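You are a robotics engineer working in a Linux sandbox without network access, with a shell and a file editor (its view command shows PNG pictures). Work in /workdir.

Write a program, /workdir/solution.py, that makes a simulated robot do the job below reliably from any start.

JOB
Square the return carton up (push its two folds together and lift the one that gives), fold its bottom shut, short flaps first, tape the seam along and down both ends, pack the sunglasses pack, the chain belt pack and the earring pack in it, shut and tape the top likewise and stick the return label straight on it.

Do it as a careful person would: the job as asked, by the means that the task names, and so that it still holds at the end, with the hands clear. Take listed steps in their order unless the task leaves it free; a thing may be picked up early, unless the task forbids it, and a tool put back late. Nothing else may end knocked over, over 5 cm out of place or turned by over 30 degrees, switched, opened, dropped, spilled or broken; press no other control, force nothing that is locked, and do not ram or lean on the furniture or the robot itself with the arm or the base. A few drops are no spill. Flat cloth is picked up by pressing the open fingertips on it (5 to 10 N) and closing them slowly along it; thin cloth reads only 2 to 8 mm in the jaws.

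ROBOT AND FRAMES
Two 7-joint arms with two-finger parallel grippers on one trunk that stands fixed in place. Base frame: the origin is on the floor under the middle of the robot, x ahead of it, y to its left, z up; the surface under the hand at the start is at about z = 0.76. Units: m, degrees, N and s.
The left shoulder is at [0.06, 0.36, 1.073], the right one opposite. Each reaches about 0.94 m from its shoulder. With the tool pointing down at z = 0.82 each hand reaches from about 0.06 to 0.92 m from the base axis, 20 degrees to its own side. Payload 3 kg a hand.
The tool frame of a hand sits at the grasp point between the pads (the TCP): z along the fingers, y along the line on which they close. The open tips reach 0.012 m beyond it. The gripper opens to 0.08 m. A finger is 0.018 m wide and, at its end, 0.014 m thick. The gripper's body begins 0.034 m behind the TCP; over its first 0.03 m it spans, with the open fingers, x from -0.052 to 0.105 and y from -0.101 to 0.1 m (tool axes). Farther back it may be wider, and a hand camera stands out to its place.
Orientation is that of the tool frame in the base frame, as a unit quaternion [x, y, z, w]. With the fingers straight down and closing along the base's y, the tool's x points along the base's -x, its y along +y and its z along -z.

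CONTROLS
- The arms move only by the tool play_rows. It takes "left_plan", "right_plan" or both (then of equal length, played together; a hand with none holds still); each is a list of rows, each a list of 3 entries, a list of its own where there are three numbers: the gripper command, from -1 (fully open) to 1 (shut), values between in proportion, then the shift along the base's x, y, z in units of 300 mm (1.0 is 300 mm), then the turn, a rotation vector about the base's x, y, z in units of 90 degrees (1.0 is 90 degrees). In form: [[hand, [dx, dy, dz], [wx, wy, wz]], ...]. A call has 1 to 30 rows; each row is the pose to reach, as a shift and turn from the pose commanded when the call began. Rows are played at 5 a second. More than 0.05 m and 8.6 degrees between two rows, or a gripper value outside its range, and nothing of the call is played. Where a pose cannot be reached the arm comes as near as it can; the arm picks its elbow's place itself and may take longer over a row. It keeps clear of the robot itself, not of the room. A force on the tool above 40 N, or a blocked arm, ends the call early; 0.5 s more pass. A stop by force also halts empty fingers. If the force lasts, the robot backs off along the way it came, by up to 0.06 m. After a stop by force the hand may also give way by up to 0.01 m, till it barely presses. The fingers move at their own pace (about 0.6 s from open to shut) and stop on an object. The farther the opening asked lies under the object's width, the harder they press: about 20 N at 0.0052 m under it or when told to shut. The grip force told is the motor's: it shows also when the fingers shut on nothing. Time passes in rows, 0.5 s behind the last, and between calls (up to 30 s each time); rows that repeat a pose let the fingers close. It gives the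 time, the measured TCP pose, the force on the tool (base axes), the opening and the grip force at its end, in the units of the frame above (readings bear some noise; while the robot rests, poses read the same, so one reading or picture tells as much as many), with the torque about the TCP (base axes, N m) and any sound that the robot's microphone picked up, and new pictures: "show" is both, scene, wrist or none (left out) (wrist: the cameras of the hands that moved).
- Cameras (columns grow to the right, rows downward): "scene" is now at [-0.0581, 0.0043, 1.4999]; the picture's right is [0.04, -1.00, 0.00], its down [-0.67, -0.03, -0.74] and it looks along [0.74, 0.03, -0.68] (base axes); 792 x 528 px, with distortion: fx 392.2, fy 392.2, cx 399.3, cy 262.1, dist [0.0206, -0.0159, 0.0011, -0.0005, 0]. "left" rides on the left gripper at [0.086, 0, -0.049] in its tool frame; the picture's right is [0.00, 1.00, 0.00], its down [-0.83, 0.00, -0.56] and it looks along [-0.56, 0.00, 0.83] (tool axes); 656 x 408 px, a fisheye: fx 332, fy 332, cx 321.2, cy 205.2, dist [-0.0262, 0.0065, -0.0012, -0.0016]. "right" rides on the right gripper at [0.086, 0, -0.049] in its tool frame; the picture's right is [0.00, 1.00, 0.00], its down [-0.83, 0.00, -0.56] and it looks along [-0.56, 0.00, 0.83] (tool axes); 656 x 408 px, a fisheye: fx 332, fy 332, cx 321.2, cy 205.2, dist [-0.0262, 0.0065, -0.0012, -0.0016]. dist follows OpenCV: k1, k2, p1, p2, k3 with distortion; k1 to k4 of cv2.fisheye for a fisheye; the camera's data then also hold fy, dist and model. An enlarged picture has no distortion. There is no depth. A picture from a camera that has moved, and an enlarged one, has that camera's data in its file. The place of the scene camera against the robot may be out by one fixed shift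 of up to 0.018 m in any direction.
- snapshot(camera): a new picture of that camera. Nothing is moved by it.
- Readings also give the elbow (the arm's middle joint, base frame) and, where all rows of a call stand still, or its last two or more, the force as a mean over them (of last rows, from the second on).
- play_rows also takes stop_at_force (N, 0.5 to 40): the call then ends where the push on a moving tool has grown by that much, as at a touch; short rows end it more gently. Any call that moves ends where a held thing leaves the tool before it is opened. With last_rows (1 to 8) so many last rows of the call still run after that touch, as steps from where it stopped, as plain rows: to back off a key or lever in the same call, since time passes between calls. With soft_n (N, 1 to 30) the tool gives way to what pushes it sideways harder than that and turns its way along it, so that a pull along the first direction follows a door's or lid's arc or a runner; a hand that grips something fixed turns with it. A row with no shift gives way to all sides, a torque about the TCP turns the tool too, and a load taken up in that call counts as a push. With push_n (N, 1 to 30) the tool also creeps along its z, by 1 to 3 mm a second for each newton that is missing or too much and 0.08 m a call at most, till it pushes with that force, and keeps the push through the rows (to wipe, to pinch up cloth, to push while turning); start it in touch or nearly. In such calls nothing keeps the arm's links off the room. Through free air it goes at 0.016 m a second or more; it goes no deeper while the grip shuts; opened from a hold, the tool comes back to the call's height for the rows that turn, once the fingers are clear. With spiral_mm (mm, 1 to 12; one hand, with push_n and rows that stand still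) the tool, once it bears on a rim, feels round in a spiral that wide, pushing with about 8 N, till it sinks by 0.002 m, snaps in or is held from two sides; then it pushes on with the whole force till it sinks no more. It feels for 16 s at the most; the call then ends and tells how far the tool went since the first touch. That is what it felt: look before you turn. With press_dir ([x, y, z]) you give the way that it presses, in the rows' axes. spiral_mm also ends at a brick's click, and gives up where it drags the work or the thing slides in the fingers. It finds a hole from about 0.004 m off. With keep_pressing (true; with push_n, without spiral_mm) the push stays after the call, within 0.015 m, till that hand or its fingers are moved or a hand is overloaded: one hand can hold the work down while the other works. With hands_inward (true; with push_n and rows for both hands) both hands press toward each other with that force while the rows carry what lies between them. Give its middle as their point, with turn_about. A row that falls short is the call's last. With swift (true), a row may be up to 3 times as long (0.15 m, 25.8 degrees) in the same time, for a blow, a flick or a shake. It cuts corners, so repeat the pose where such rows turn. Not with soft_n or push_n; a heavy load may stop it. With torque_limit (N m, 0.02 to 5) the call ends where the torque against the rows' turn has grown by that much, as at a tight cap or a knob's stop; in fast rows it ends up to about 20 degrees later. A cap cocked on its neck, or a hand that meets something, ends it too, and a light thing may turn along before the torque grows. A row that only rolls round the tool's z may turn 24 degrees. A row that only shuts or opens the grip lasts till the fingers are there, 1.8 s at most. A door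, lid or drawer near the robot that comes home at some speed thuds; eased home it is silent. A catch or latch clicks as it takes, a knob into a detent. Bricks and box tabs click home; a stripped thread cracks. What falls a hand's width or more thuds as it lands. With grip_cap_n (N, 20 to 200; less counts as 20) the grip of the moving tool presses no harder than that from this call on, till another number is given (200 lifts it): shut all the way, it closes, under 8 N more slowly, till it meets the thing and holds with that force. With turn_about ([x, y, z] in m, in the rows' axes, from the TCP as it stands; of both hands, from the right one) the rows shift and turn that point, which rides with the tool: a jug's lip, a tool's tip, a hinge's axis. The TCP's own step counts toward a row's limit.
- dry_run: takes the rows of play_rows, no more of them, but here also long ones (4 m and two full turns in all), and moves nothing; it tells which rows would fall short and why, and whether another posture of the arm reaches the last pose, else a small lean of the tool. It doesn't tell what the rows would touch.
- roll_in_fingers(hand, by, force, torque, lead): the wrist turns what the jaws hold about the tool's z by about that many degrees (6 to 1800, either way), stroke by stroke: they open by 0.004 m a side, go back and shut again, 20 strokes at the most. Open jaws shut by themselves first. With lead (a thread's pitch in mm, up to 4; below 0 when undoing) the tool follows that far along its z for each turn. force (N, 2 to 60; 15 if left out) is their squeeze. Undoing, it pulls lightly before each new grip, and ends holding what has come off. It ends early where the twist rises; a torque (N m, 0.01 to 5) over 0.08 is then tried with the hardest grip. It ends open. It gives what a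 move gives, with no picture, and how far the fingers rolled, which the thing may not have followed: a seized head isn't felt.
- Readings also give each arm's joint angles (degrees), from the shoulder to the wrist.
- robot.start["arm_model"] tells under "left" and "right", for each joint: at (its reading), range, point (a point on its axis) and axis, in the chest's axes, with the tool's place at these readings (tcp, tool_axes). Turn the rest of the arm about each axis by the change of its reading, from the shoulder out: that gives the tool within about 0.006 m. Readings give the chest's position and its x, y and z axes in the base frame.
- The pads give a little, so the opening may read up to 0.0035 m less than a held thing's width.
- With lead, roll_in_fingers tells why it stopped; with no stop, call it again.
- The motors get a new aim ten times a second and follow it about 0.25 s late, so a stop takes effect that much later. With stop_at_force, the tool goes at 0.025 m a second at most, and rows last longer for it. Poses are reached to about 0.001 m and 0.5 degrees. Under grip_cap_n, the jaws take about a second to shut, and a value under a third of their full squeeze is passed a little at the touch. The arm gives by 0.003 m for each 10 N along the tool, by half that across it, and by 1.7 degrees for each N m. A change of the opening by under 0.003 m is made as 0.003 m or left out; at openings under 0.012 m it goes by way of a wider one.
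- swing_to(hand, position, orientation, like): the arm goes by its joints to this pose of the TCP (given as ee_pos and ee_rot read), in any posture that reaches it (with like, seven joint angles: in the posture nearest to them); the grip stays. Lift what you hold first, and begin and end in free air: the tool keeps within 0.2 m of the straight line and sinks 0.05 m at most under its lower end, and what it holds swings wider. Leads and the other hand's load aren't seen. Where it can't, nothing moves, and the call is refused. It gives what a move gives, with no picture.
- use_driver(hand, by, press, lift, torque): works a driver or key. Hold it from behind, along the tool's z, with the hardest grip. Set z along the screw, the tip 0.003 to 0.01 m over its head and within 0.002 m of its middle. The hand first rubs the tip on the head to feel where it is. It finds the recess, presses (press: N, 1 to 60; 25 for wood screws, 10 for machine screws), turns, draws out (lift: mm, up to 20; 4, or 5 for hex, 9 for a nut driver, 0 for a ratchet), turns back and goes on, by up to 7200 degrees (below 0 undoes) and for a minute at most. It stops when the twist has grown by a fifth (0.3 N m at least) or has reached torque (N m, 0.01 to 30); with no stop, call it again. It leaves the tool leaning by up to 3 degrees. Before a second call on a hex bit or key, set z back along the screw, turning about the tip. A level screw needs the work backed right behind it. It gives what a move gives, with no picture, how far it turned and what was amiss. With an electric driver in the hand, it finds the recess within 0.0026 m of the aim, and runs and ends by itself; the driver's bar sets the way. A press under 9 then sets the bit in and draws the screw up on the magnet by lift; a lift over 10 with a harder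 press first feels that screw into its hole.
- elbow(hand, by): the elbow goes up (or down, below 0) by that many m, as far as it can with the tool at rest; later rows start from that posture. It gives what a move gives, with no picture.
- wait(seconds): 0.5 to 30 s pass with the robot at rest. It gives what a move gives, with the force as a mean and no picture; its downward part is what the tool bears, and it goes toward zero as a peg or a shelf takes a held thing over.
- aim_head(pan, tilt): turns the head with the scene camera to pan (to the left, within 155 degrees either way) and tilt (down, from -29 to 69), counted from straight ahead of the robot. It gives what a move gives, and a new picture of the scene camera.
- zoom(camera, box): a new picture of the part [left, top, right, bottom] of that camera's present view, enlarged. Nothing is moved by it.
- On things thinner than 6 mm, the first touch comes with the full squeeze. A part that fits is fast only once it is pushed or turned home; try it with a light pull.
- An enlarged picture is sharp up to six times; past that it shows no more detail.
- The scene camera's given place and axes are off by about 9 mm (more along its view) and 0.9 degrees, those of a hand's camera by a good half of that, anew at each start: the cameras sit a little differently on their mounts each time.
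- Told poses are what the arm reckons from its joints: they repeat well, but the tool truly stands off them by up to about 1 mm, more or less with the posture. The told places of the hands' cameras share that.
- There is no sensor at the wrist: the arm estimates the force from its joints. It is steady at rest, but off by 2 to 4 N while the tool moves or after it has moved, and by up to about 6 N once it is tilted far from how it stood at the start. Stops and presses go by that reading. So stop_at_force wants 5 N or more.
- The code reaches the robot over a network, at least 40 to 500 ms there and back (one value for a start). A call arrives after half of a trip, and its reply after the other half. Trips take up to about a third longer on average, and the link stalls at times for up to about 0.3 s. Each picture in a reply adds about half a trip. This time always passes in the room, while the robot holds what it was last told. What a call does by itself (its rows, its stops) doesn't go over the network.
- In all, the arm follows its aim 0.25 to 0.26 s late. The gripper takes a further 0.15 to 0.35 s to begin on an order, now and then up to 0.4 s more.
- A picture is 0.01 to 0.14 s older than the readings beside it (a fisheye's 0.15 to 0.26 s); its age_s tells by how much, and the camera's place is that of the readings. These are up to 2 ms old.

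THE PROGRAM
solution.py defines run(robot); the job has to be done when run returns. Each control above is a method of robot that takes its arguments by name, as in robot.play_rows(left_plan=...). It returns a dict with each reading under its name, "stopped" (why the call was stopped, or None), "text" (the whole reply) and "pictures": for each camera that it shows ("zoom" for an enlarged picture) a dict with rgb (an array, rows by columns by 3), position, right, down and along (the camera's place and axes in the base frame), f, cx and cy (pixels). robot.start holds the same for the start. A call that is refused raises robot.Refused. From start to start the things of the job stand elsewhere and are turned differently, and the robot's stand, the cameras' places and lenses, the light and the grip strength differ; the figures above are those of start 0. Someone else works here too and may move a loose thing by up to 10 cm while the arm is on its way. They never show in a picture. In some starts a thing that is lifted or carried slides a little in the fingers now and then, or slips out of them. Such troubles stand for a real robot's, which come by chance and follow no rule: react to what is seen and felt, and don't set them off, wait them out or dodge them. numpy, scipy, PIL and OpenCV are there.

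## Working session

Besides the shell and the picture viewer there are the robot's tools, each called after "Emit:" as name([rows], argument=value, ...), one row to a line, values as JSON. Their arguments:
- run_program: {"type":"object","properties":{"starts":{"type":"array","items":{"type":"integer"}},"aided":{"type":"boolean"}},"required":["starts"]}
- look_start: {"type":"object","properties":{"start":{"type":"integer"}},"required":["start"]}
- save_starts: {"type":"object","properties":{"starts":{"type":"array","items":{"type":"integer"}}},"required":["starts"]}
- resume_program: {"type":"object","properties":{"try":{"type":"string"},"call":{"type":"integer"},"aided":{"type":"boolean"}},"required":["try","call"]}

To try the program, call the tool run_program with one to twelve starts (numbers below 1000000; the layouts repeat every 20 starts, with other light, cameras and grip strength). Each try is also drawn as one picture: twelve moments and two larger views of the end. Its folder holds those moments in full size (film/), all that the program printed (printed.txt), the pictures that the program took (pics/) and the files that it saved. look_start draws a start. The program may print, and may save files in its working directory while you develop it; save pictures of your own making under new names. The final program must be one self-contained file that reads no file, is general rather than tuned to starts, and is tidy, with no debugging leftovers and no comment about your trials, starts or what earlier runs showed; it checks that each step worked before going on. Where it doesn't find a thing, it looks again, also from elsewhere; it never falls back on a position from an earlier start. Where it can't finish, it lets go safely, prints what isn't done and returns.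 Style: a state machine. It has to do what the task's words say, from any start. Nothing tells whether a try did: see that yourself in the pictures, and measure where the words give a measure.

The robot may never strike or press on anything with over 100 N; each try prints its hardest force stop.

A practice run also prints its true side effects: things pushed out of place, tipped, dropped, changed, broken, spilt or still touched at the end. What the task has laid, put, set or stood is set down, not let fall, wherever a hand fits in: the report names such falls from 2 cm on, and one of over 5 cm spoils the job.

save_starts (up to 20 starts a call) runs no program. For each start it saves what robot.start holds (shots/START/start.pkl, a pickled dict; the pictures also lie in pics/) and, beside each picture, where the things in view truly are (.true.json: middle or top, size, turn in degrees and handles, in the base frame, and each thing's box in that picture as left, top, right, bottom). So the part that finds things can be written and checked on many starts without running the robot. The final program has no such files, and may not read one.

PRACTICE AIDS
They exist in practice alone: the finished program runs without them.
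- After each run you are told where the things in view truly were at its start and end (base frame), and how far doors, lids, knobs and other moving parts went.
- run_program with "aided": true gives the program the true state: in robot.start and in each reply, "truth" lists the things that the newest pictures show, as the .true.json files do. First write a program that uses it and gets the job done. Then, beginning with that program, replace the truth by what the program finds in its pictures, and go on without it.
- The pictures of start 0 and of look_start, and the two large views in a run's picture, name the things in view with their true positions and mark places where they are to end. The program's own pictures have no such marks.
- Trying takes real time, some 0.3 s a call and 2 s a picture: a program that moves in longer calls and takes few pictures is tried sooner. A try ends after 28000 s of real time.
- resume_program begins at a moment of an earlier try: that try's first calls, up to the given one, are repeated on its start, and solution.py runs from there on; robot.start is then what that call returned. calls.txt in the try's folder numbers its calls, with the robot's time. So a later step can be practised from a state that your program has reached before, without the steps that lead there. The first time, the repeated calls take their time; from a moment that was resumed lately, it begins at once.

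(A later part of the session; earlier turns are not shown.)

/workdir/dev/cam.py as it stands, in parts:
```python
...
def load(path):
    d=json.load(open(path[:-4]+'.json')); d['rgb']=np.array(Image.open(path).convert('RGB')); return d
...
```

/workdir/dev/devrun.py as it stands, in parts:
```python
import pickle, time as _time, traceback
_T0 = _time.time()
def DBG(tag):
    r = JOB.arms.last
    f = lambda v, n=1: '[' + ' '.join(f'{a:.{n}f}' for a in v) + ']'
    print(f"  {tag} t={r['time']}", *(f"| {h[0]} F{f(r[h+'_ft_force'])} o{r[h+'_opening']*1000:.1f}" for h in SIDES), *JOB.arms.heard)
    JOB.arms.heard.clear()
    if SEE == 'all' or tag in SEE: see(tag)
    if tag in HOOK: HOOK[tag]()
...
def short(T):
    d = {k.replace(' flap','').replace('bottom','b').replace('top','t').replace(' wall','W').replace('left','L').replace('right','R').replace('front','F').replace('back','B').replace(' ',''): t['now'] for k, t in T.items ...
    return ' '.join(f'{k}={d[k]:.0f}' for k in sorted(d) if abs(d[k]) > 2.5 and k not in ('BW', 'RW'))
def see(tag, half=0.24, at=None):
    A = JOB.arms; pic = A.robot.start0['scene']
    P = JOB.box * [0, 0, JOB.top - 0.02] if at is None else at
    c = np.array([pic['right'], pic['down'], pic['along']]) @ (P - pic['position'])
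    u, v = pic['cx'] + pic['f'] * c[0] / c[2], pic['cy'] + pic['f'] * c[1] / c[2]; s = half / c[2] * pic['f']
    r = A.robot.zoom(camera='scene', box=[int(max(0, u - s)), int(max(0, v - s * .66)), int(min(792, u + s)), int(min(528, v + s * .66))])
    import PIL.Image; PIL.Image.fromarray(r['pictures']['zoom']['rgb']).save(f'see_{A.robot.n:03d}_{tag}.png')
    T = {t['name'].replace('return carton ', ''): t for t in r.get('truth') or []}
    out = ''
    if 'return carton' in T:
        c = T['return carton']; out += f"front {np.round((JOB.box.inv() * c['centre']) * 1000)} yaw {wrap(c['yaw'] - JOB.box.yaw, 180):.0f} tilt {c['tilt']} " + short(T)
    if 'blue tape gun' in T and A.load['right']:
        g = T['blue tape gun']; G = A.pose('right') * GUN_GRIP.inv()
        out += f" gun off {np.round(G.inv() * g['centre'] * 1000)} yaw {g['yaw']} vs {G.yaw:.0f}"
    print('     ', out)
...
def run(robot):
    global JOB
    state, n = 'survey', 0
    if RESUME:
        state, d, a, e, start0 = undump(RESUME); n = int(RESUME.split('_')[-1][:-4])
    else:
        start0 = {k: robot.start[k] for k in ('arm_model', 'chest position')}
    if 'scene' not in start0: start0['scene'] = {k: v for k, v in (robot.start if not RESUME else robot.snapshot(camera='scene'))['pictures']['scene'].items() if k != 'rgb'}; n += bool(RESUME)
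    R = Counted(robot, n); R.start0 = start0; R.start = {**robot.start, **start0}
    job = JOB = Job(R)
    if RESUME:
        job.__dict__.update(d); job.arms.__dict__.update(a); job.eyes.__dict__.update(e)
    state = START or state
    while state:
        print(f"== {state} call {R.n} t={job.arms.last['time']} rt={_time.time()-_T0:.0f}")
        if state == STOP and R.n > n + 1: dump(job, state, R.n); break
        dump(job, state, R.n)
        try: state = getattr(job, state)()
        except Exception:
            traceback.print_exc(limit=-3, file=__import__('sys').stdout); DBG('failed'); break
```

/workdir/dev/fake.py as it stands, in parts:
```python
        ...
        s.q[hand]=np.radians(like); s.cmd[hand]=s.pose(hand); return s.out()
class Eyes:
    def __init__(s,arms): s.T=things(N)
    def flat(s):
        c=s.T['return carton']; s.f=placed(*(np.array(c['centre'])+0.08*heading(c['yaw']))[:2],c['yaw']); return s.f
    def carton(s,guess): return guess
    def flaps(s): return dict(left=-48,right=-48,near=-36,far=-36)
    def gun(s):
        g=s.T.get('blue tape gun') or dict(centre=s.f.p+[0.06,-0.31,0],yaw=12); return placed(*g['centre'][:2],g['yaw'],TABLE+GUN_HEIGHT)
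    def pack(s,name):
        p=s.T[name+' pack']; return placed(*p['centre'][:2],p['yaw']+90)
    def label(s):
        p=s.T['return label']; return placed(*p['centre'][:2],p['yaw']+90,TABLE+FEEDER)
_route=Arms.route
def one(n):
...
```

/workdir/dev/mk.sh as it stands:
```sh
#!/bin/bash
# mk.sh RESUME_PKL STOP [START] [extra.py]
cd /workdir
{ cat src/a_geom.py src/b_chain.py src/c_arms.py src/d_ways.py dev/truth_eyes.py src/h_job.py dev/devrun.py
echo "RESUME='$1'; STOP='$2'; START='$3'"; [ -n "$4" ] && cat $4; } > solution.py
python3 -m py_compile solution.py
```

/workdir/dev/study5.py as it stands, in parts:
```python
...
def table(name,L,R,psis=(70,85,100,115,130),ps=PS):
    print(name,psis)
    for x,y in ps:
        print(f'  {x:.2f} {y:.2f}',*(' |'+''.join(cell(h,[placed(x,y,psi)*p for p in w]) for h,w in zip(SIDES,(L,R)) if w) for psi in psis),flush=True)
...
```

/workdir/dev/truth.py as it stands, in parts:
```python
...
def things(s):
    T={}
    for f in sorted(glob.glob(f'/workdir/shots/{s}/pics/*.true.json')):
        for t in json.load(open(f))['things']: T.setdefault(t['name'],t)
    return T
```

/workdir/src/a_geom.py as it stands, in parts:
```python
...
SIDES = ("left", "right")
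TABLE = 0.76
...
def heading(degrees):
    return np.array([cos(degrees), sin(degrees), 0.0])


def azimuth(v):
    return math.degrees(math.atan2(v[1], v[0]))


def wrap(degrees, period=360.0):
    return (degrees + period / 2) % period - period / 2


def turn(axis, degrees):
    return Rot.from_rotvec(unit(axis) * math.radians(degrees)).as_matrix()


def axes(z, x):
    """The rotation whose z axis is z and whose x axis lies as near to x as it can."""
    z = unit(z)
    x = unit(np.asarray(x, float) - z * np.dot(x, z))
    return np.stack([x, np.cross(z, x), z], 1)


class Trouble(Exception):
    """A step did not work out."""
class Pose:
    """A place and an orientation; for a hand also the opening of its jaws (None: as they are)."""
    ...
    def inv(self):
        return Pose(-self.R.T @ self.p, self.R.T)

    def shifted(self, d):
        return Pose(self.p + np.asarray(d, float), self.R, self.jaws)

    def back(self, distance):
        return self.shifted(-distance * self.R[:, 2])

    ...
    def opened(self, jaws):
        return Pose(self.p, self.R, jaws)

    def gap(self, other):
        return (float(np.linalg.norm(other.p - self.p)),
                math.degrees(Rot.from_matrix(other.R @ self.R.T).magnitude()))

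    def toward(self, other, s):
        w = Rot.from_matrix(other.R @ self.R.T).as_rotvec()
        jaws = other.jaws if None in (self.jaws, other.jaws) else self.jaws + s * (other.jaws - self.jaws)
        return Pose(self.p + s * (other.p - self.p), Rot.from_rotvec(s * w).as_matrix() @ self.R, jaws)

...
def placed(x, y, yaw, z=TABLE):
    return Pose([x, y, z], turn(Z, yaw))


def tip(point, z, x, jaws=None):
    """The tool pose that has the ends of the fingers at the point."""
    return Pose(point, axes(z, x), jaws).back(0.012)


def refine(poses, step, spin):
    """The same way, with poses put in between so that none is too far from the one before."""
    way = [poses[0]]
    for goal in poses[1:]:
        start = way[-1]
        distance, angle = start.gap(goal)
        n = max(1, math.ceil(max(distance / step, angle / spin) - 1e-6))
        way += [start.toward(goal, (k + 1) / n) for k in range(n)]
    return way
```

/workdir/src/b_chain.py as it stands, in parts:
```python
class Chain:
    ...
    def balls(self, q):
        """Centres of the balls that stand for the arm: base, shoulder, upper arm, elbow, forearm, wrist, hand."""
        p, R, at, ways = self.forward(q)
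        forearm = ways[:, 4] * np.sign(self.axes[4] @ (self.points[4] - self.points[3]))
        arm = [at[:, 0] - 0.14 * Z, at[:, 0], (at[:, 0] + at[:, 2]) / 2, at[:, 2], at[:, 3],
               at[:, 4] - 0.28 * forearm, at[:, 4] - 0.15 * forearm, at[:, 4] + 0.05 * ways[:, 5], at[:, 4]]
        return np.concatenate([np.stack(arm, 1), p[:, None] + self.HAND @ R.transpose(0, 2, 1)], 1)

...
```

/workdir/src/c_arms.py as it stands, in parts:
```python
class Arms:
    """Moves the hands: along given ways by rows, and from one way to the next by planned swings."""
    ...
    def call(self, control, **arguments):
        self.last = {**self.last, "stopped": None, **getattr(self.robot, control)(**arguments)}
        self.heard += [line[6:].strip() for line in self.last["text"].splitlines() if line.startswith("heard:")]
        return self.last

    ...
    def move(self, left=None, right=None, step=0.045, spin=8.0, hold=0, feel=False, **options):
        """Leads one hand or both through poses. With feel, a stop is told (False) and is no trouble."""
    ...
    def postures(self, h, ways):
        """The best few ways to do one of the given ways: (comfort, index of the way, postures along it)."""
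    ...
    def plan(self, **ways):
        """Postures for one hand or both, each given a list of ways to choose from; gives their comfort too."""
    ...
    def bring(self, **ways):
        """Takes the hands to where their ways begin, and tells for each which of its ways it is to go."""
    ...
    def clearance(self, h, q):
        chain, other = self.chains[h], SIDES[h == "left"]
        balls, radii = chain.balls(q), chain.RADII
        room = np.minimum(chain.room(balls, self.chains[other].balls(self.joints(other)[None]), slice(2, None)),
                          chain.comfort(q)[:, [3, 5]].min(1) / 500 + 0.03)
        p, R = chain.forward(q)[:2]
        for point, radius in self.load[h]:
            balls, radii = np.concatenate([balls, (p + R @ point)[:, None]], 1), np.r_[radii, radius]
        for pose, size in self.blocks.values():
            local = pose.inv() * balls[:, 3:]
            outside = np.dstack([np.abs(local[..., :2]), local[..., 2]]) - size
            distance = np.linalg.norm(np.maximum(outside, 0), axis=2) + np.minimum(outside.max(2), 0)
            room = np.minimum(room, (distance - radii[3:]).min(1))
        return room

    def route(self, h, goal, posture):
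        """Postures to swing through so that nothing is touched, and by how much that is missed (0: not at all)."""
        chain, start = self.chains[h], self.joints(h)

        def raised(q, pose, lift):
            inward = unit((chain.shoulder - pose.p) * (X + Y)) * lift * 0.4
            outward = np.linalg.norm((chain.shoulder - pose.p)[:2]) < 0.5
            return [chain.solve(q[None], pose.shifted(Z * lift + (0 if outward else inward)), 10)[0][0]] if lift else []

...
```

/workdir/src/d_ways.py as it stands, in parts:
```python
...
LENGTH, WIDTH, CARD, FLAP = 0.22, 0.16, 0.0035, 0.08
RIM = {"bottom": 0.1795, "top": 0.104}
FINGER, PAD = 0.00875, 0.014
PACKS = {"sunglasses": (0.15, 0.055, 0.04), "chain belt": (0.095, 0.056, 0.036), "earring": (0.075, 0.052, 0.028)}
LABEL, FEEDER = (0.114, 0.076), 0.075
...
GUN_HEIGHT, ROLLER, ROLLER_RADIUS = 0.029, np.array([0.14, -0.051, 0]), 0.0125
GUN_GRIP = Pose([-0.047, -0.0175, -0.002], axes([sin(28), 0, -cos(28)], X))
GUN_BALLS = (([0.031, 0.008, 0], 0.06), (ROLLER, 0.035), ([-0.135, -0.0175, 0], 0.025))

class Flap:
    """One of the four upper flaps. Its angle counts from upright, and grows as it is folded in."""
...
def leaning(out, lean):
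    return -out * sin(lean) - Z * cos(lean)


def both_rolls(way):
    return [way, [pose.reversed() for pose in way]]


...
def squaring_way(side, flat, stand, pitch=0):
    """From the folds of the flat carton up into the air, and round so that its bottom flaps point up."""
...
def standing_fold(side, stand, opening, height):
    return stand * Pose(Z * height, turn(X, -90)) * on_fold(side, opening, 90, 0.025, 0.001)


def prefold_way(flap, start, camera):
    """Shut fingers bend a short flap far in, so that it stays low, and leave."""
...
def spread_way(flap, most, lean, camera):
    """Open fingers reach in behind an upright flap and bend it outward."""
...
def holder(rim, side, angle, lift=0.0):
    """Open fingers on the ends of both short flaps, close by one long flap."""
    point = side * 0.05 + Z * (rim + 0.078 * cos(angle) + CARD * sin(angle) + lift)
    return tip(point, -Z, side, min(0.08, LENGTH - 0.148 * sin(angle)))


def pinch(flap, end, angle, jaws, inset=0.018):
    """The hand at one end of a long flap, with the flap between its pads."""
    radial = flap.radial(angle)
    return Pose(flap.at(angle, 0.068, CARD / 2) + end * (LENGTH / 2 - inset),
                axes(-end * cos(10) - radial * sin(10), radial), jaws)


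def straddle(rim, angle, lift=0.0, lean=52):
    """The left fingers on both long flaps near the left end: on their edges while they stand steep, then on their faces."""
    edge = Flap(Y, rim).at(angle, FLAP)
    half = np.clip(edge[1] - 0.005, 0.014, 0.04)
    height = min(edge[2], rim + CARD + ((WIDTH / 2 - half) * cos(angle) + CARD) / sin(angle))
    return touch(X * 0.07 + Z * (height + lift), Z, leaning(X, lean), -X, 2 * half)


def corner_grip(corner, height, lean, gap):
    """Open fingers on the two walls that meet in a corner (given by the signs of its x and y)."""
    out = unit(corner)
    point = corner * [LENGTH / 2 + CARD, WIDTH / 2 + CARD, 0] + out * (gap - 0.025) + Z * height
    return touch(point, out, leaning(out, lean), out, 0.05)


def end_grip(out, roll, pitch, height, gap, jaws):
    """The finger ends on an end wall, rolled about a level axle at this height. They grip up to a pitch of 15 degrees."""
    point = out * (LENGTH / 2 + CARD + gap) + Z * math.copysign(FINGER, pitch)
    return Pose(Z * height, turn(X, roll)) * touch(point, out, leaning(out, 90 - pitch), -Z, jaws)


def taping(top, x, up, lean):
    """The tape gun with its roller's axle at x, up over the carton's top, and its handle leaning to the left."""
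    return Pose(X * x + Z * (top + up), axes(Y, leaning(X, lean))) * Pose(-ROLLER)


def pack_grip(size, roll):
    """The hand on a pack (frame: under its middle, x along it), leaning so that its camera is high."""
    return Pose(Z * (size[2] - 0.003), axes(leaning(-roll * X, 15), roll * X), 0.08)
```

```bash
cd /workdir
python3 - <<'E'
import json,glob
print({round(t['centre'][2],4) for f in glob.glob('/workdir/shots/*/pics/*scene.true.json') for t in (lambda d: d if isinstance(d,list) else d.get('things',d))(json.load(open(f))) if t['name'] in('return carton','return label')})
E
python3 - <<'E'
p='/workdir/src/c_arms.py'; s=open(p).read()
a=s.index("        for pose, size in self.blocks.values():"); b=s.index("    def route(self")
s=s[:a]+'''        return np.minimum(room, (distance(balls[:, 3:], self.blocks.values()) - radii[3:]).min(1))

'''+s[b:]
s=s.replace("            distance, angle","            length, angle")
open(p,'w').write(s)
p='/workdir/src/a_geom.py'; s=open(p).read()
s=s.replace("    def back(self, distance):\n        return self.shifted(-distance * self.R[:, 2])","    def back(self, length):\n        return self.shifted(-length * self.R[:, 2])")
s=s.replace("        distance, angle = start.gap(goal)\n        n = max(1, math.ceil(max(distance / step","        length, angle = start.gap(goal)\n        n = max(1, math.ceil(max(length / step")
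s+='''

def distance(points, blocks):
    """From points to the nearest block. A block is a pose under its middle, and its half length, half width and height."""
    found = []
    for pose, size in blocks:
        local = pose.inv() * points
        outside = np.concatenate([np.abs(local[..., :2]), local[..., 2:]], -1) - size
        found.append(np.linalg.norm(np.maximum(outside, 0), axis=-1) + np.minimum(outside.max(-1), 0))
    return np.min(found, 0)
'''
open(p,'w').write(s)
p='/workdir/src/d_ways.py'; s=open(p).read()
s=s.replace('''GUN_BALLS = (''','''GUN_BLOCKS = (((0.031, 0.008), (0.053, 0.053, 0.058)), ((-0.09, -0.0175), (0.065, 0.012, 0.046)),
              ((0.11, -0.035), (0.04, 0.03, 0.058)))
GUN_BALLS = (''')
s=s.replace('''PACKS = {''','''HAND_HULL = np.array([[x, y, -0.034] for x in (-0.02, 0.02) for y in np.linspace(-0.103, 0.103, 9)]
                     + [[x, y, 0.012] for x in (-FINGER, FINGER) for y in (-0.055, 0.055)] + [[0.1, 0, -0.05], [-0.052, 0, -0.05]])
PACKS = {''',1)
open(p,'w').write(s)
E
cat > src/h_job.py <<'E'


class Job:
    """The states of the job. Each does its step, checks it, and names the state that follows."""

    def __init__(self, robot):
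        self.arms = Arms(robot)
        self.eyes = Eyes(self.arms)
        self.at = self.eyes.at
        self.end = "bottom"
        self.strips = 0
        self.packed = []
        self.place = self.gun_home = None
        self.angles = {}

    @property
    def box(self):
        return self.at["carton"]

    @property
    def rim(self):
        return RIM[self.end]

    @property
    def top(self):
        return self.rim + 2 * CARD

    def within(self, way):
        return [self.box * pose for pose in way]

    def note_carton(self, box, height, spread=0.0):
        self.at["carton"] = placed(*box.p[:2], wrap(box.yaw - 90, 180) + 90)
        self.arms.blocks["carton"] = (self.box, (LENGTH / 2 + spread, WIDTH / 2 + spread, height))

    def park(self, *hands):
        self.arms.bring(**{h: [[Pose([0.4, 0.45 if h == "left" else -0.55, 1.17], axes(-Z, -X))]] for h in hands})

    def see(self, name):
        """Where the thing is now."""
        if not self.eyes.look(name):
            raise Trouble(f"the {name} is not seen")
        if name == "carton":
            self.arms.blocks["carton"] = (self.box, self.arms.blocks["carton"][1])
        return self.at[name]

    def approach(self, name, ways):
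        """Brings the hands to a thing and looks again; gives their ways, fitted to where the thing then is."""
        for _ in range(4):
            was = self.at[name]
            chosen = self.arms.bring(**ways())
            now = self.see(name)
            if np.all(np.array(was.gap(now)) < (0.015, 6)):
                return {h: [now * was.inv() * pose for pose in way] for h, way in chosen.items()}
            print("   MOVED", name, was.gap(now))
        raise Trouble(f"the {name} does not stay in its place")

    def around(self, but=None):
        """Blocks for the loose things on the table."""
        gun = self.at["gun"].shifted(-Z * GUN_HEIGHT)
        return ([(self.at[n], np.array(size) * [0.5, 0.5, 1]) for n, size in PACKS.items() if n != but and n not in self.packed]
                + [(gun * placed(*middle, 0, 0), size) for middle, size in GUN_BLOCKS])

    def survey(self):
        self.arms.blocks["table"] = (placed(0.9, 0, 0), (0.6, 1.2, FEEDER))
        self.park(*SIDES)
        for name in ("flat carton", "gun", "label", *PACKS):
            self.see(name)
        flat = self.at["flat carton"]
        self.arms.blocks["behind"] = (placed(flat.p[0] + 0.6, -0.3, 0), (0.4, 0.6, 0.28))
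        self.place = flat.p[0] - np.interp(flat.p[0], (0.5, 0.66), (-0.02, 0.045)), flat.p[1] + 0.05
        self.gun_home = self.at["gun"]
        return "make_room"

    def room_at_folds(self, flat):
        hands = [squaring_way(h, Pose(0 * Z), Pose(0 * Z))[2] * HAND_HULL for h in SIDES]
        return distance(flat * np.concatenate([*hands, FLAT_HULL]), self.around()).min()

    def make_room(self):
        """Slides the flat carton to where the hands can come down beside its folds."""
        arms, flat = self.arms, self.at["flat carton"]
        if self.room_at_folds(flat) > 0.012:
            return "square"
        hull = np.concatenate([*(squaring_way(h, Pose(0 * Z), Pose(0 * Z))[2] * HAND_HULL for h in SIDES), FLAT_HULL])
        farthest = max((flat * FLAT_HULL)[:, 0].max(), flat.p[0] + 0.16) + 0.001
        places = [placed(*(flat.p[:2] + [x, y]), yaw) for x in np.linspace(-0.04, 0.03, 8)
                  for y in np.linspace(-0.06, 0.06, 13) for yaw in range(-110, -67, 3)]
        places = [p for p in places if (p * FLAT_HULL)[:, 0].max() < farthest]
        room = distance(np.array([p * hull for p in places]), self.around()).min(1)
        goal = places[np.argmax(np.minimum(room, 0.022) - [np.dot(flat.gap(p), (0.05, 0.0001)) for p in places])]

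        def ways():
            return {"right": both_rolls([frame * tip(Z * height, -Z, -Y, 0.08) for frame, height in (
                *((self.at["flat carton"], z) for z in (0.15, 0.025, 0.0045)), (goal, 0.0045), (goal, 0.1))])}

        way = self.approach("flat carton", ways)["right"]
        arms.move(right=way[1], step=0.03)
        arms.move(right=way[2], step=0.004, hold=1); DBG("drag")
        arms.move(right=way[3], step=0.008, spin=3, hold=1)
        arms.move(right=way[4], step=0.03)
        self.at["flat carton"] = goal
        self.see("flat carton"); print("   room", self.room_at_folds(self.at["flat carton"]))
        return "square"

    def square(self):
        arms = self.arms
        stand, goal = placed(*self.place, -95), placed(*self.place, -68)

        def ways():
            choices = [{h: [squaring_way(h, self.at["flat carton"], stand, pitch * (h == "left"))
                            + [standing_fold(h, stand, 130, 0.135), standing_fold(h, goal, 90, 0.13)]] for h in SIDES}
                       for pitch in (0, -12, 12)]
            return max(choices, key=lambda w: min(20, arms.plan(**w)[0]))

        way = self.approach("flat carton", ways)
        for part, step in ((slice(1, 2), 0.025), (slice(2, 3), 0.005), (slice(3, 5), 0.005), (slice(5, -2), 0.014)):
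            arms.move(**{h: way[h][part] for h in SIDES}, step=step, spin=5); DBG("sq")
        stages = [(stand, a, 0.14) for a in (75, 90, 105, 120, 131, 131, 131, 120, 105, 90)]
        stages += [(stand.toward(goal, s), 90, 0.14) for s in (0.25, 0.5, 0.75, 1)] + [(goal, 90, 0.131)]
        arms.move(**{h: [standing_fold(h, *s) for s in stages] for h in SIDES}, step=0.014, hold=1); DBG("stood")
        arms.move(**{h: [arms.aim[h].back(0.04), arms.aim[h].back(0.06).shifted(Z * 0.1)] for h in SIDES}, step=0.025)
        self.note_carton(goal * placed(0, 0, 142, 0), self.rim + FLAP)
        self.see("carton")
        return "fold_short"

    def carry(self, ways, goal):
        """Both hands close in on the carton, move it and leave it. A way has three poses before the hold and two after."""
        arms, size = self.arms, self.arms.blocks["carton"][1]
        way = self.approach("carton", ways)
        arms.move(**{h: way[h][1:3] for h in SIDES}, step=0.025)
        arms.move(**{h: way[h][3] for h in SIDES}, step=0.004, hold=1); DBG("clamp")
        arms.move(**{h: way[h][4:-3] for h in SIDES}, step=0.02, spin=6); DBG("carried")
        arms.move(**{h: way[h][-3] for h in SIDES}, step=0.006, hold=1)
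        arms.move(**{h: way[h][-2:] for h in SIDES}, step=0.025)
        self.note_carton(goal, size[2], size[0] - LENGTH / 2)

    def end_way(self, out, jaws, goal, stages):
        """A hand on an end wall; each stage tells the share of the way to the goal, and roll, pitch and height."""
        def at(stage, gap):
            return self.box.toward(goal, stage[0]) * end_grip(out, *stage[1:], gap, jaws)

        return [at(stages[0], 0.04).shifted(Z * 0.08), at(stages[0], 0.025), at(stages[0], 0.006),
                *(at(s, -0.0035) for s in stages), at(stages[-1], 0.015), at(stages[-1], 0.03).shifted(Z * 0.12)]

    def align(self, yaw):
        """Slides the carton back to the work place, turned to this heading."""
        goal = placed(*self.place, yaw)
        stages = [(s, 180, -15, self.rim - 0.024) for s in (0, 0.2, 0.4, 0.6, 0.8, 0.95, 1)]
        self.carry(lambda: {h: [self.end_way(out, 0.07, goal, stages)] for h, out in zip(SIDES, (X, -X))}, goal)
        self.see("carton")

    def turn_round(self):
        """Turns the shut carton by half a turn, by one pair of corners and then by the other."""
        for corner, yaw in ((X - Y, 197), (X + Y, 112)):
            goal = placed(*self.place, yaw)

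            def on(h, share, gap):
                frame = self.box.toward(goal, share)
                lean = 20 if h == "left" else np.interp(azimuth(frame.R @ corner), (112, 138), (20, 0))
                return frame * corner_grip(corner if h == "left" else -corner, self.top - 0.025, lean, gap)

            self.carry(lambda: {h: both_rolls([on(h, 0, 0.035).shifted(Z * 0.07), on(h, 0, 0.035), on(h, 0, 0.008),
                                               *(on(h, s, -0.004) for s in np.linspace(0, 1, 17)), on(h, 1, 0.02),
                                               on(h, 1, 0.03).shifted(Z * 0.07)]) for h in SIDES}, goal)
            self.see("carton")

    def fold_short(self):
        arms = self.arms
        flaps = dict(zip(SIDES, (Flap(X, self.rim), Flap(-X, self.rim))))

        def ways():
            return max(({h: [self.within(prefold_way(flaps[h], self.angles.get(h, 0), camera))] for h in SIDES}
                        for camera in (Y, -Y)), key=lambda w: arms.plan(**w)[0])

        way = self.approach("carton", ways)
        arms.move(**{h: way[h][1] for h in SIDES}, step=0.03)
        arms.move(**{h: way[h][2:-1] for h in SIDES}, step=0.012)
        arms.move(**{h: way[h][-1] for h in SIDES})
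        self.note_carton(self.see("carton"), self.rim + FLAP)
        return "fold_long"

    def fold_long(self):
        arms, ends = self.arms, {"left": X, "right": -X}

        def rolled(h, side, angles, jaws=0.0, inset=0.018):
            return self.within([pinch(Flap(side, self.rim), ends[h], a, jaws, inset) for a in angles])

        def rest(side):
            return self.angles.get("near" if side[1] > 0 else "far", 0)

        def pinch_ways(h, side):
            return both_rolls(rolled(h, side, [rest(side)], 0.045, -0.06) + rolled(h, side, [rest(side)], 0.045)
                              + rolled(h, side, np.linspace(rest(side), 60, 11))
                              + rolled(h, side, (66, 72, 76, 76, 76, 60, 48, 35))
                              + rolled(h, side, [35], 0.03) + rolled(h, side, [35], 0.03, -0.07))

        def holding(side):
            return [self.within([holder(self.rim, -side, 62, 0.1), holder(self.rim, -side, 62, 0.02)]
                                + [holder(self.rim, -side, a) for a in (*range(62, 95, 4), 94)])]

        side = max((Y, -Y), key=lambda s: min(arms.plan(left=pinch_ways("left", s), right=holding(s))[0],
                                              arms.postures("right", pinch_ways("right", -s))[0][1]))
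        way = self.approach("carton", lambda: {"left": pinch_ways("left", side), "right": holding(side)})
        left = way["left"]
        arms.move(left[1], way["right"][1], step=0.025)
        arms.grip(left=0, hold=2)
        arms.move(right=way["right"][2:], step=0.012); DBG("held")
        arms.move(left=left[3:13], step=0.014, spin=6.5, hold=1); DBG("first")
        arms.move(right=way["right"][0].shifted(Z * 0.01), step=0.03)
        right = arms.bring(right=pinch_ways("right", -side))["right"]
        arms.move(right=right[1], step=0.025)
        arms.grip(right=0, hold=2)
        arms.move(right=right[3:13], step=0.014, spin=6.5); DBG("second")
        arms.move(left[13:-2], right[13:-2], step=0.014, spin=6.5); DBG("both")
        arms.move(left[-2], right[-2], hold=3)
        arms.move(left[-1], right[-1], step=0.03)
        self.note_carton(self.see("carton"), self.rim + FLAP)
        self.align(112)
        self.strips = 0
        return "tape"

    def tape(self):
        arms, rim, top = self.arms, self.rim, self.top
        angles = [90] if self.strips else [*np.arange(22, 50, 2.5), *range(50, 91, 5)]
        way = ([straddle(rim, angles[0], 0.06), straddle(rim, angles[0], 0.015)] + [straddle(rim, a) for a in angles]
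               + [straddle(rim, 90, -0.001, 35), straddle(rim, 90, -0.007, 35)])
        way = self.approach("carton", lambda: {"left": both_rolls(self.within(way))})["left"]
        arms.move(left=way[1], step=0.025)
        arms.move(left=way[2:], step=0.008, hold=2); DBG("straddle")
        self.note_carton(self.box, top)
        self.take_gun()
        edge, r = -LENGTH / 2 - CARD, ROLLER_RADIUS
        stations = [(edge - 0.06, 0, -55), (edge - 0.025, -0.06, -55), (edge - r + 0.007, -0.06, -55),
                    (edge - r + 0.007, -0.008, -55), (edge - r + 0.005, 0.003, -50), (edge - 0.003, r - 0.002, -35),
                    (edge + 0.006, r - 0.003, -25), (edge + 0.012, r - 0.006, -20), (0.015, r - 0.006, -20),
                    (0.012, 0.03, -35), (-0.04, 0.13, -45)]
        way = self.approach("carton", lambda: {"right": [self.within([taping(top, *s) * GUN_GRIP for s in stations])]})["right"]
        arms.move(right=way[1], step=0.025)
        arms.move(right=way[2], step=0.005, hold=2); DBG("wall")
        arms.move(right=way[3], step=0.005); DBG("leg")
        arms.move(right=way[4:8], step=0.008, spin=4); DBG("corner")
        arms.move(right=way[8], step=0.006, hold=1); DBG("top")
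        arms.move(right=way[9:], step=0.015, spin=4); DBG("cut")
        self.lay_gun()
        arms.move(left=arms.aim["left"].shifted(Z * 0.07), step=0.02); DBG("taped")
        self.strips += 1
        if self.strips == 1:
            self.turn_round()
            return "tape"
        return "flip" if self.end == "bottom" else "label"

    def take_gun(self):
        arms = self.arms

        def ways():
            grip = (self.at["gun"] * GUN_GRIP).opened(0.05)
            return {"right": [[grip.shifted(Z * 0.11), grip]]}

        grip = self.approach("gun", ways)["right"][1]
        arms.move(right=[grip.shifted(Z * 0.03)], step=0.03)
        arms.move(right=grip, step=0.012, hold=1)
        arms.grip(right=0, hold=3); DBG("gun")
        arms.move(right=arms.aim["right"].shifted(Z * 0.13), step=0.02)
        arms.load["right"] = [(GUN_GRIP.inv() * point, radius) for point, radius in GUN_BALLS]

    def lay_gun(self):
        arms = self.arms
        grip = self.gun_home * GUN_GRIP
        arms.bring(right=[[grip.shifted(Z * 0.12), grip]])
        arms.move(right=grip.shifted(Z * 0.025), step=0.025)
        arms.move(right=grip.shifted(Z * 0.002), step=0.006, hold=1); DBG("laid")
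        arms.grip(right=0.05, hold=3)
        arms.load["right"] = []
        arms.move(right=arms.aim["right"].shifted(Z * 0.1), step=0.03)
        self.at["gun"] = self.gun_home

    def flip(self):
        axle, goal = 0.08, placed(*self.place, 77)
        stages = [(0, 0, 15, self.top - axle), (0, 0, 15, 0.17), (0.4, 45, 10, 0.19), (0.6, 90, 2, 0.19), (0.6, 90, -2, 0.19),
                  (0.8, 135, -10, 0.19), (1, 189, -15, 0.16), (1, 189, -15, axle + 0.015), (1, 187, -15, axle)]
        self.carry(lambda: {"left": [self.end_way(X, 0, goal, [(s[0], 180, -15, s[3]) for s in stages])],
                            "right": [self.end_way(-X, 0.07, goal, [(s[0], sense * s[1], *s[2:]) for s in stages])
                                      for sense in (1, -1)]}, goal)
        self.end = "top"
        self.note_carton(goal, self.rim + FLAP)
        self.see("carton")
        return "spread"

    def spread(self):
        arms = self.arms
        for out, most, leans in ((X, 95, (22, 15)), (Y, 75, (25, 10))):
            flaps = dict(zip(SIDES, (Flap(out, self.rim), Flap(-out, self.rim))))
            way = self.approach("carton", lambda: {
                h: [self.within(spread_way(flaps[h], most, lean, camera))
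                    for camera in ((1, -1) if h == "left" and out[0] else (1,))] for h, lean in zip(SIDES, leans)})
            arms.move(**{h: way[h][1:3] for h in SIDES}, step=0.02)
            arms.move(**{h: way[h][3:10] for h in SIDES}, step=0.012); DBG("spread")
            arms.move(**{h: way[h][10:] for h in SIDES}, step=0.02)
            self.note_carton(self.see("carton"), self.rim + FLAP, 0.05)
        self.angles = self.eyes.flaps()
        return "pack"

    def pack(self):
        arms = self.arms
        name = next(n for n in PACKS if n not in self.packed)
        size, slot = PACKS[name], (-1, 1, 0)[len(self.packed)]

        def picking(roll):
            grip = self.at[name] * pack_grip(size, roll)
            return [grip.shifted(Z * 0.12), grip]

        def laying(h, camera):
            tilt = 25 * slot if slot else -10 * (h == "left")
            put = self.box * Pose([0.06 * slot, 0, 0.056 if slot else 0.046],
                                  turn(Y, -tilt) @ axes(leaning(-camera * Y, 15), camera * Y))
            return [put.shifted(Z * 0.2), put]

        def ease(h, ways):
            return max([found[1] for found in arms.postures(h, ways)], default=-99)

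        h = max(SIDES, key=lambda k: min(ease(k, [picking(1), picking(-1)]), ease(k, [laying(k, 1), laying(k, -1)])))
        self.park(SIDES[h == "left"]); print("   pack", name, h)
        pick = self.approach(name, lambda: {h: [picking(1), picking(-1)]})[h]
        arms.move(**{h: pick[1].shifted(Z * 0.03)}, step=0.03)
        arms.move(**{h: pick[1]}, step=0.012, hold=1)
        arms.grip(**{h: 0}, hold=3); DBG("pack")
        arms.move(**{h: arms.aim[h].shifted(Z * 0.14)}, step=0.025)
        arms.load[h] = [(pack_grip(size, 1).inv() * [s * size[0] / 3, 0, size[2] / 2], 0.04) for s in (-1, 1)]
        lay = self.approach("carton", lambda: {h: [laying(h, 1), laying(h, -1)]})[h]
        arms.move(**{h: lay[1].shifted(Z * 0.1)}, step=0.02)
        arms.move(**{h: lay[1]}, step=0.008, hold=1); DBG("in")
        arms.grip(**{h: size[1] + 0.01}, hold=3); DBG("released")
        arms.load[h] = []
        arms.move(**{h: lay[0]}, step=0.02)
        self.packed.append(name)
        self.see("carton")
        if len(self.packed) < len(PACKS):
            return "pack"
        self.angles = self.eyes.flaps()
        return "fold_short"

    def label(self):
        return None
E
python3 - <<'E'
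p='/workdir/src/d_ways.py'; s=open(p).read()
s=s.replace('''PACKS = {''','''FLAT_HULL = np.array([[x, y, 0.005] for x in np.linspace(-0.19, 0.19, 9) for y in np.linspace(-0.131, 0.131, 7)])
PACKS = {''',1)
open(p,'w').write(s)
E
cat > dev/truth_eyes.py <<'E'


class Eyes:
    def __init__(self, arms):
        self.arms, self.T, self.at = arms, {}, {}
    def merge(self, r):
        new = {t['name'].replace('return carton ', ''): t for t in r.get('truth') or []}
        self.T.update(new); return new
    def look(self, name):
        key = {'flat carton': 'return carton', 'carton': 'return carton', 'gun': 'blue tape gun', 'label': 'return label'}.get(name, name + ' pack')
        if not any(key in self.merge(self.arms.call('snapshot', camera=c)) for c in ('scene', 'right', 'left')):
            print('    not seen', name)
            if key not in self.T: return False
        T = self.T; c = T[key]; was = self.at.get(name); extra = ''
        if name == 'flat carton': b = placed(*(np.array(c['centre']) + 0.08 * heading(c['yaw']))[:2], c['yaw'])
        elif name == 'carton':
            n = heading(c['yaw'] + 90); s = 1 if n[:2] @ (was.p - c['centre'])[:2] > 0 else -1
            ws = [np.array(T[k]['centre']) for k in ('back wall', 'left wall', 'right wall') if k in self.merge(self.arms.last)]
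            if ws: s = 1 if n[:2] @ (ws[0] - c['centre'])[:2] > 0 else -1
            P = np.array(c['centre']) + 0.08175 * heading(c['yaw'] + s * T['left wall']['now'])
            b = placed(P[0], P[1], was.yaw + wrap(c['yaw'] - was.yaw, 180)); extra = f"z {c['centre'][2]} " + short(T)
        elif name == 'gun': b = placed(*c['centre'][:2], c['yaw'], TABLE + GUN_HEIGHT)
        else: b = placed(*c['centre'][:2], c['yaw'] + 90, TABLE + FEEDER * (name == 'label'))
        print('    see', name, np.round(b.p[:2], 3), round(b.yaw), 'tilt', c['tilt'], *(() if was is None else ('off', np.round((b.p - was.p)[:2] * 1000), round(wrap(b.yaw - was.yaw), 1))), extra)
        self.at[name] = b
        return True
    def flaps(self):
        out = {}
        for k, t in self.T.items():
            if k.endswith('top flap'):
                v = self.at['carton'].inv() * t['pivot']
                out[('left' if v[0] > 0 else 'right') if abs(v[0]) > abs(v[1]) else ('near' if v[1] > 0 else 'far')] = t['now']
        return out
E
python3 - <<'E'
p='/workdir/dev/devrun.py'; s=open(p).read()
s=s.replace("_T0 = _time.time()\n","""_T0 = _time.time()
_LOG = open('log.txt', 'w', buffering=1); _print = print
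def print(*a, **k):
    k.pop('file', None); _print(*a, file=_LOG, **k)
""")
s=s.replace("job.eyes.__dict__.update(e)","job.eyes.__dict__.update(e); job.at = job.eyes.at")
s=s.replace("traceback.print_exc(limit=-3, file=__import__('sys').stdout); DBG('failed'); break","traceback.print_exc(limit=-3, file=_LOG); _print('FAILED in', state, job.end, repr(__import__('sys').exc_info()[1])[:150]); DBG('failed'); break")
s=s.replace("P = JOB.box * [0, 0, JOB.top - 0.02] if at is None else at","P = (JOB.box * [0, 0, JOB.top - 0.02] if 'carton' in JOB.at else JOB.at['flat carton'].p) if at is None else at")
s=s.replace("    if 'return carton' in T:\n","    if 'return carton' in T and 'carton' in JOB.at:\n")
open(p,'w').write(s)
p='/workdir/dev/fake.py'; s=open(p).read()
a=s.index("class Eyes:"); b=s.index("_route=Arms.route")
s=s[:a]+'''class Eyes:
    def __init__(s,arms): s.T=things(N); s.at={}
    def flaps(s): return dict(left=-48,right=-48,near=-36,far=-36)
    def look(s,name):
        if name in s.at: return True
        if name=='flat carton': c=s.T['return carton']; b=placed(*(np.array(c['centre'])+0.08*heading(c['yaw']))[:2],c['yaw'])
        elif name=='gun': g=s.T.get('blue tape gun') or dict(centre=s.at['flat carton'].p+[0.06,-0.31,0],yaw=12); b=placed(*g['centre'][:2],g['yaw'],TABLE+GUN_HEIGHT)
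        elif name=='label': p=s.T['return label']; b=placed(*p['centre'][:2],p['yaw']+90,TABLE+FEEDER)
        else: p=s.T[name+' pack']; b=placed(*p['centre'][:2],p['yaw']+90)
        s.at[name]=b; return True
'''+s[b:]
open(p,'w').write(s)
E
export OMP_NUM_THREADS=1; python3 dev/fake.py 0 3 8 13 2>&1 | cut -c1-220; dev/mk.sh "" label
```

```text
{0.762, 0.835}
 0 t=786 n=329 cpu=13     room 0.017647026838507593;   sunglasses left;   chain belt left;   earring left;
 3 t=813 n=341 cpu=13 tapeb 0lJ | tapeb 7lJ | tapet 9rJ    room 0.024480567229697256;   sunglasses right;   chain belt right;   earring right;
 8 t=778 n=319 cpu=12 tapeb 5lb | tapeb 2l6 | tapet 7lJ | tapet 10l6    room 0.021388842773601695;   sunglasses right;   chain belt right;   earring right;
13 t=804 n=334 cpu=13 tapeb 11lJ | tapet 8r6 | tapet 8r6    room 0.02476946399170035;   sunglasses left;   chain belt left;   earring right;
```

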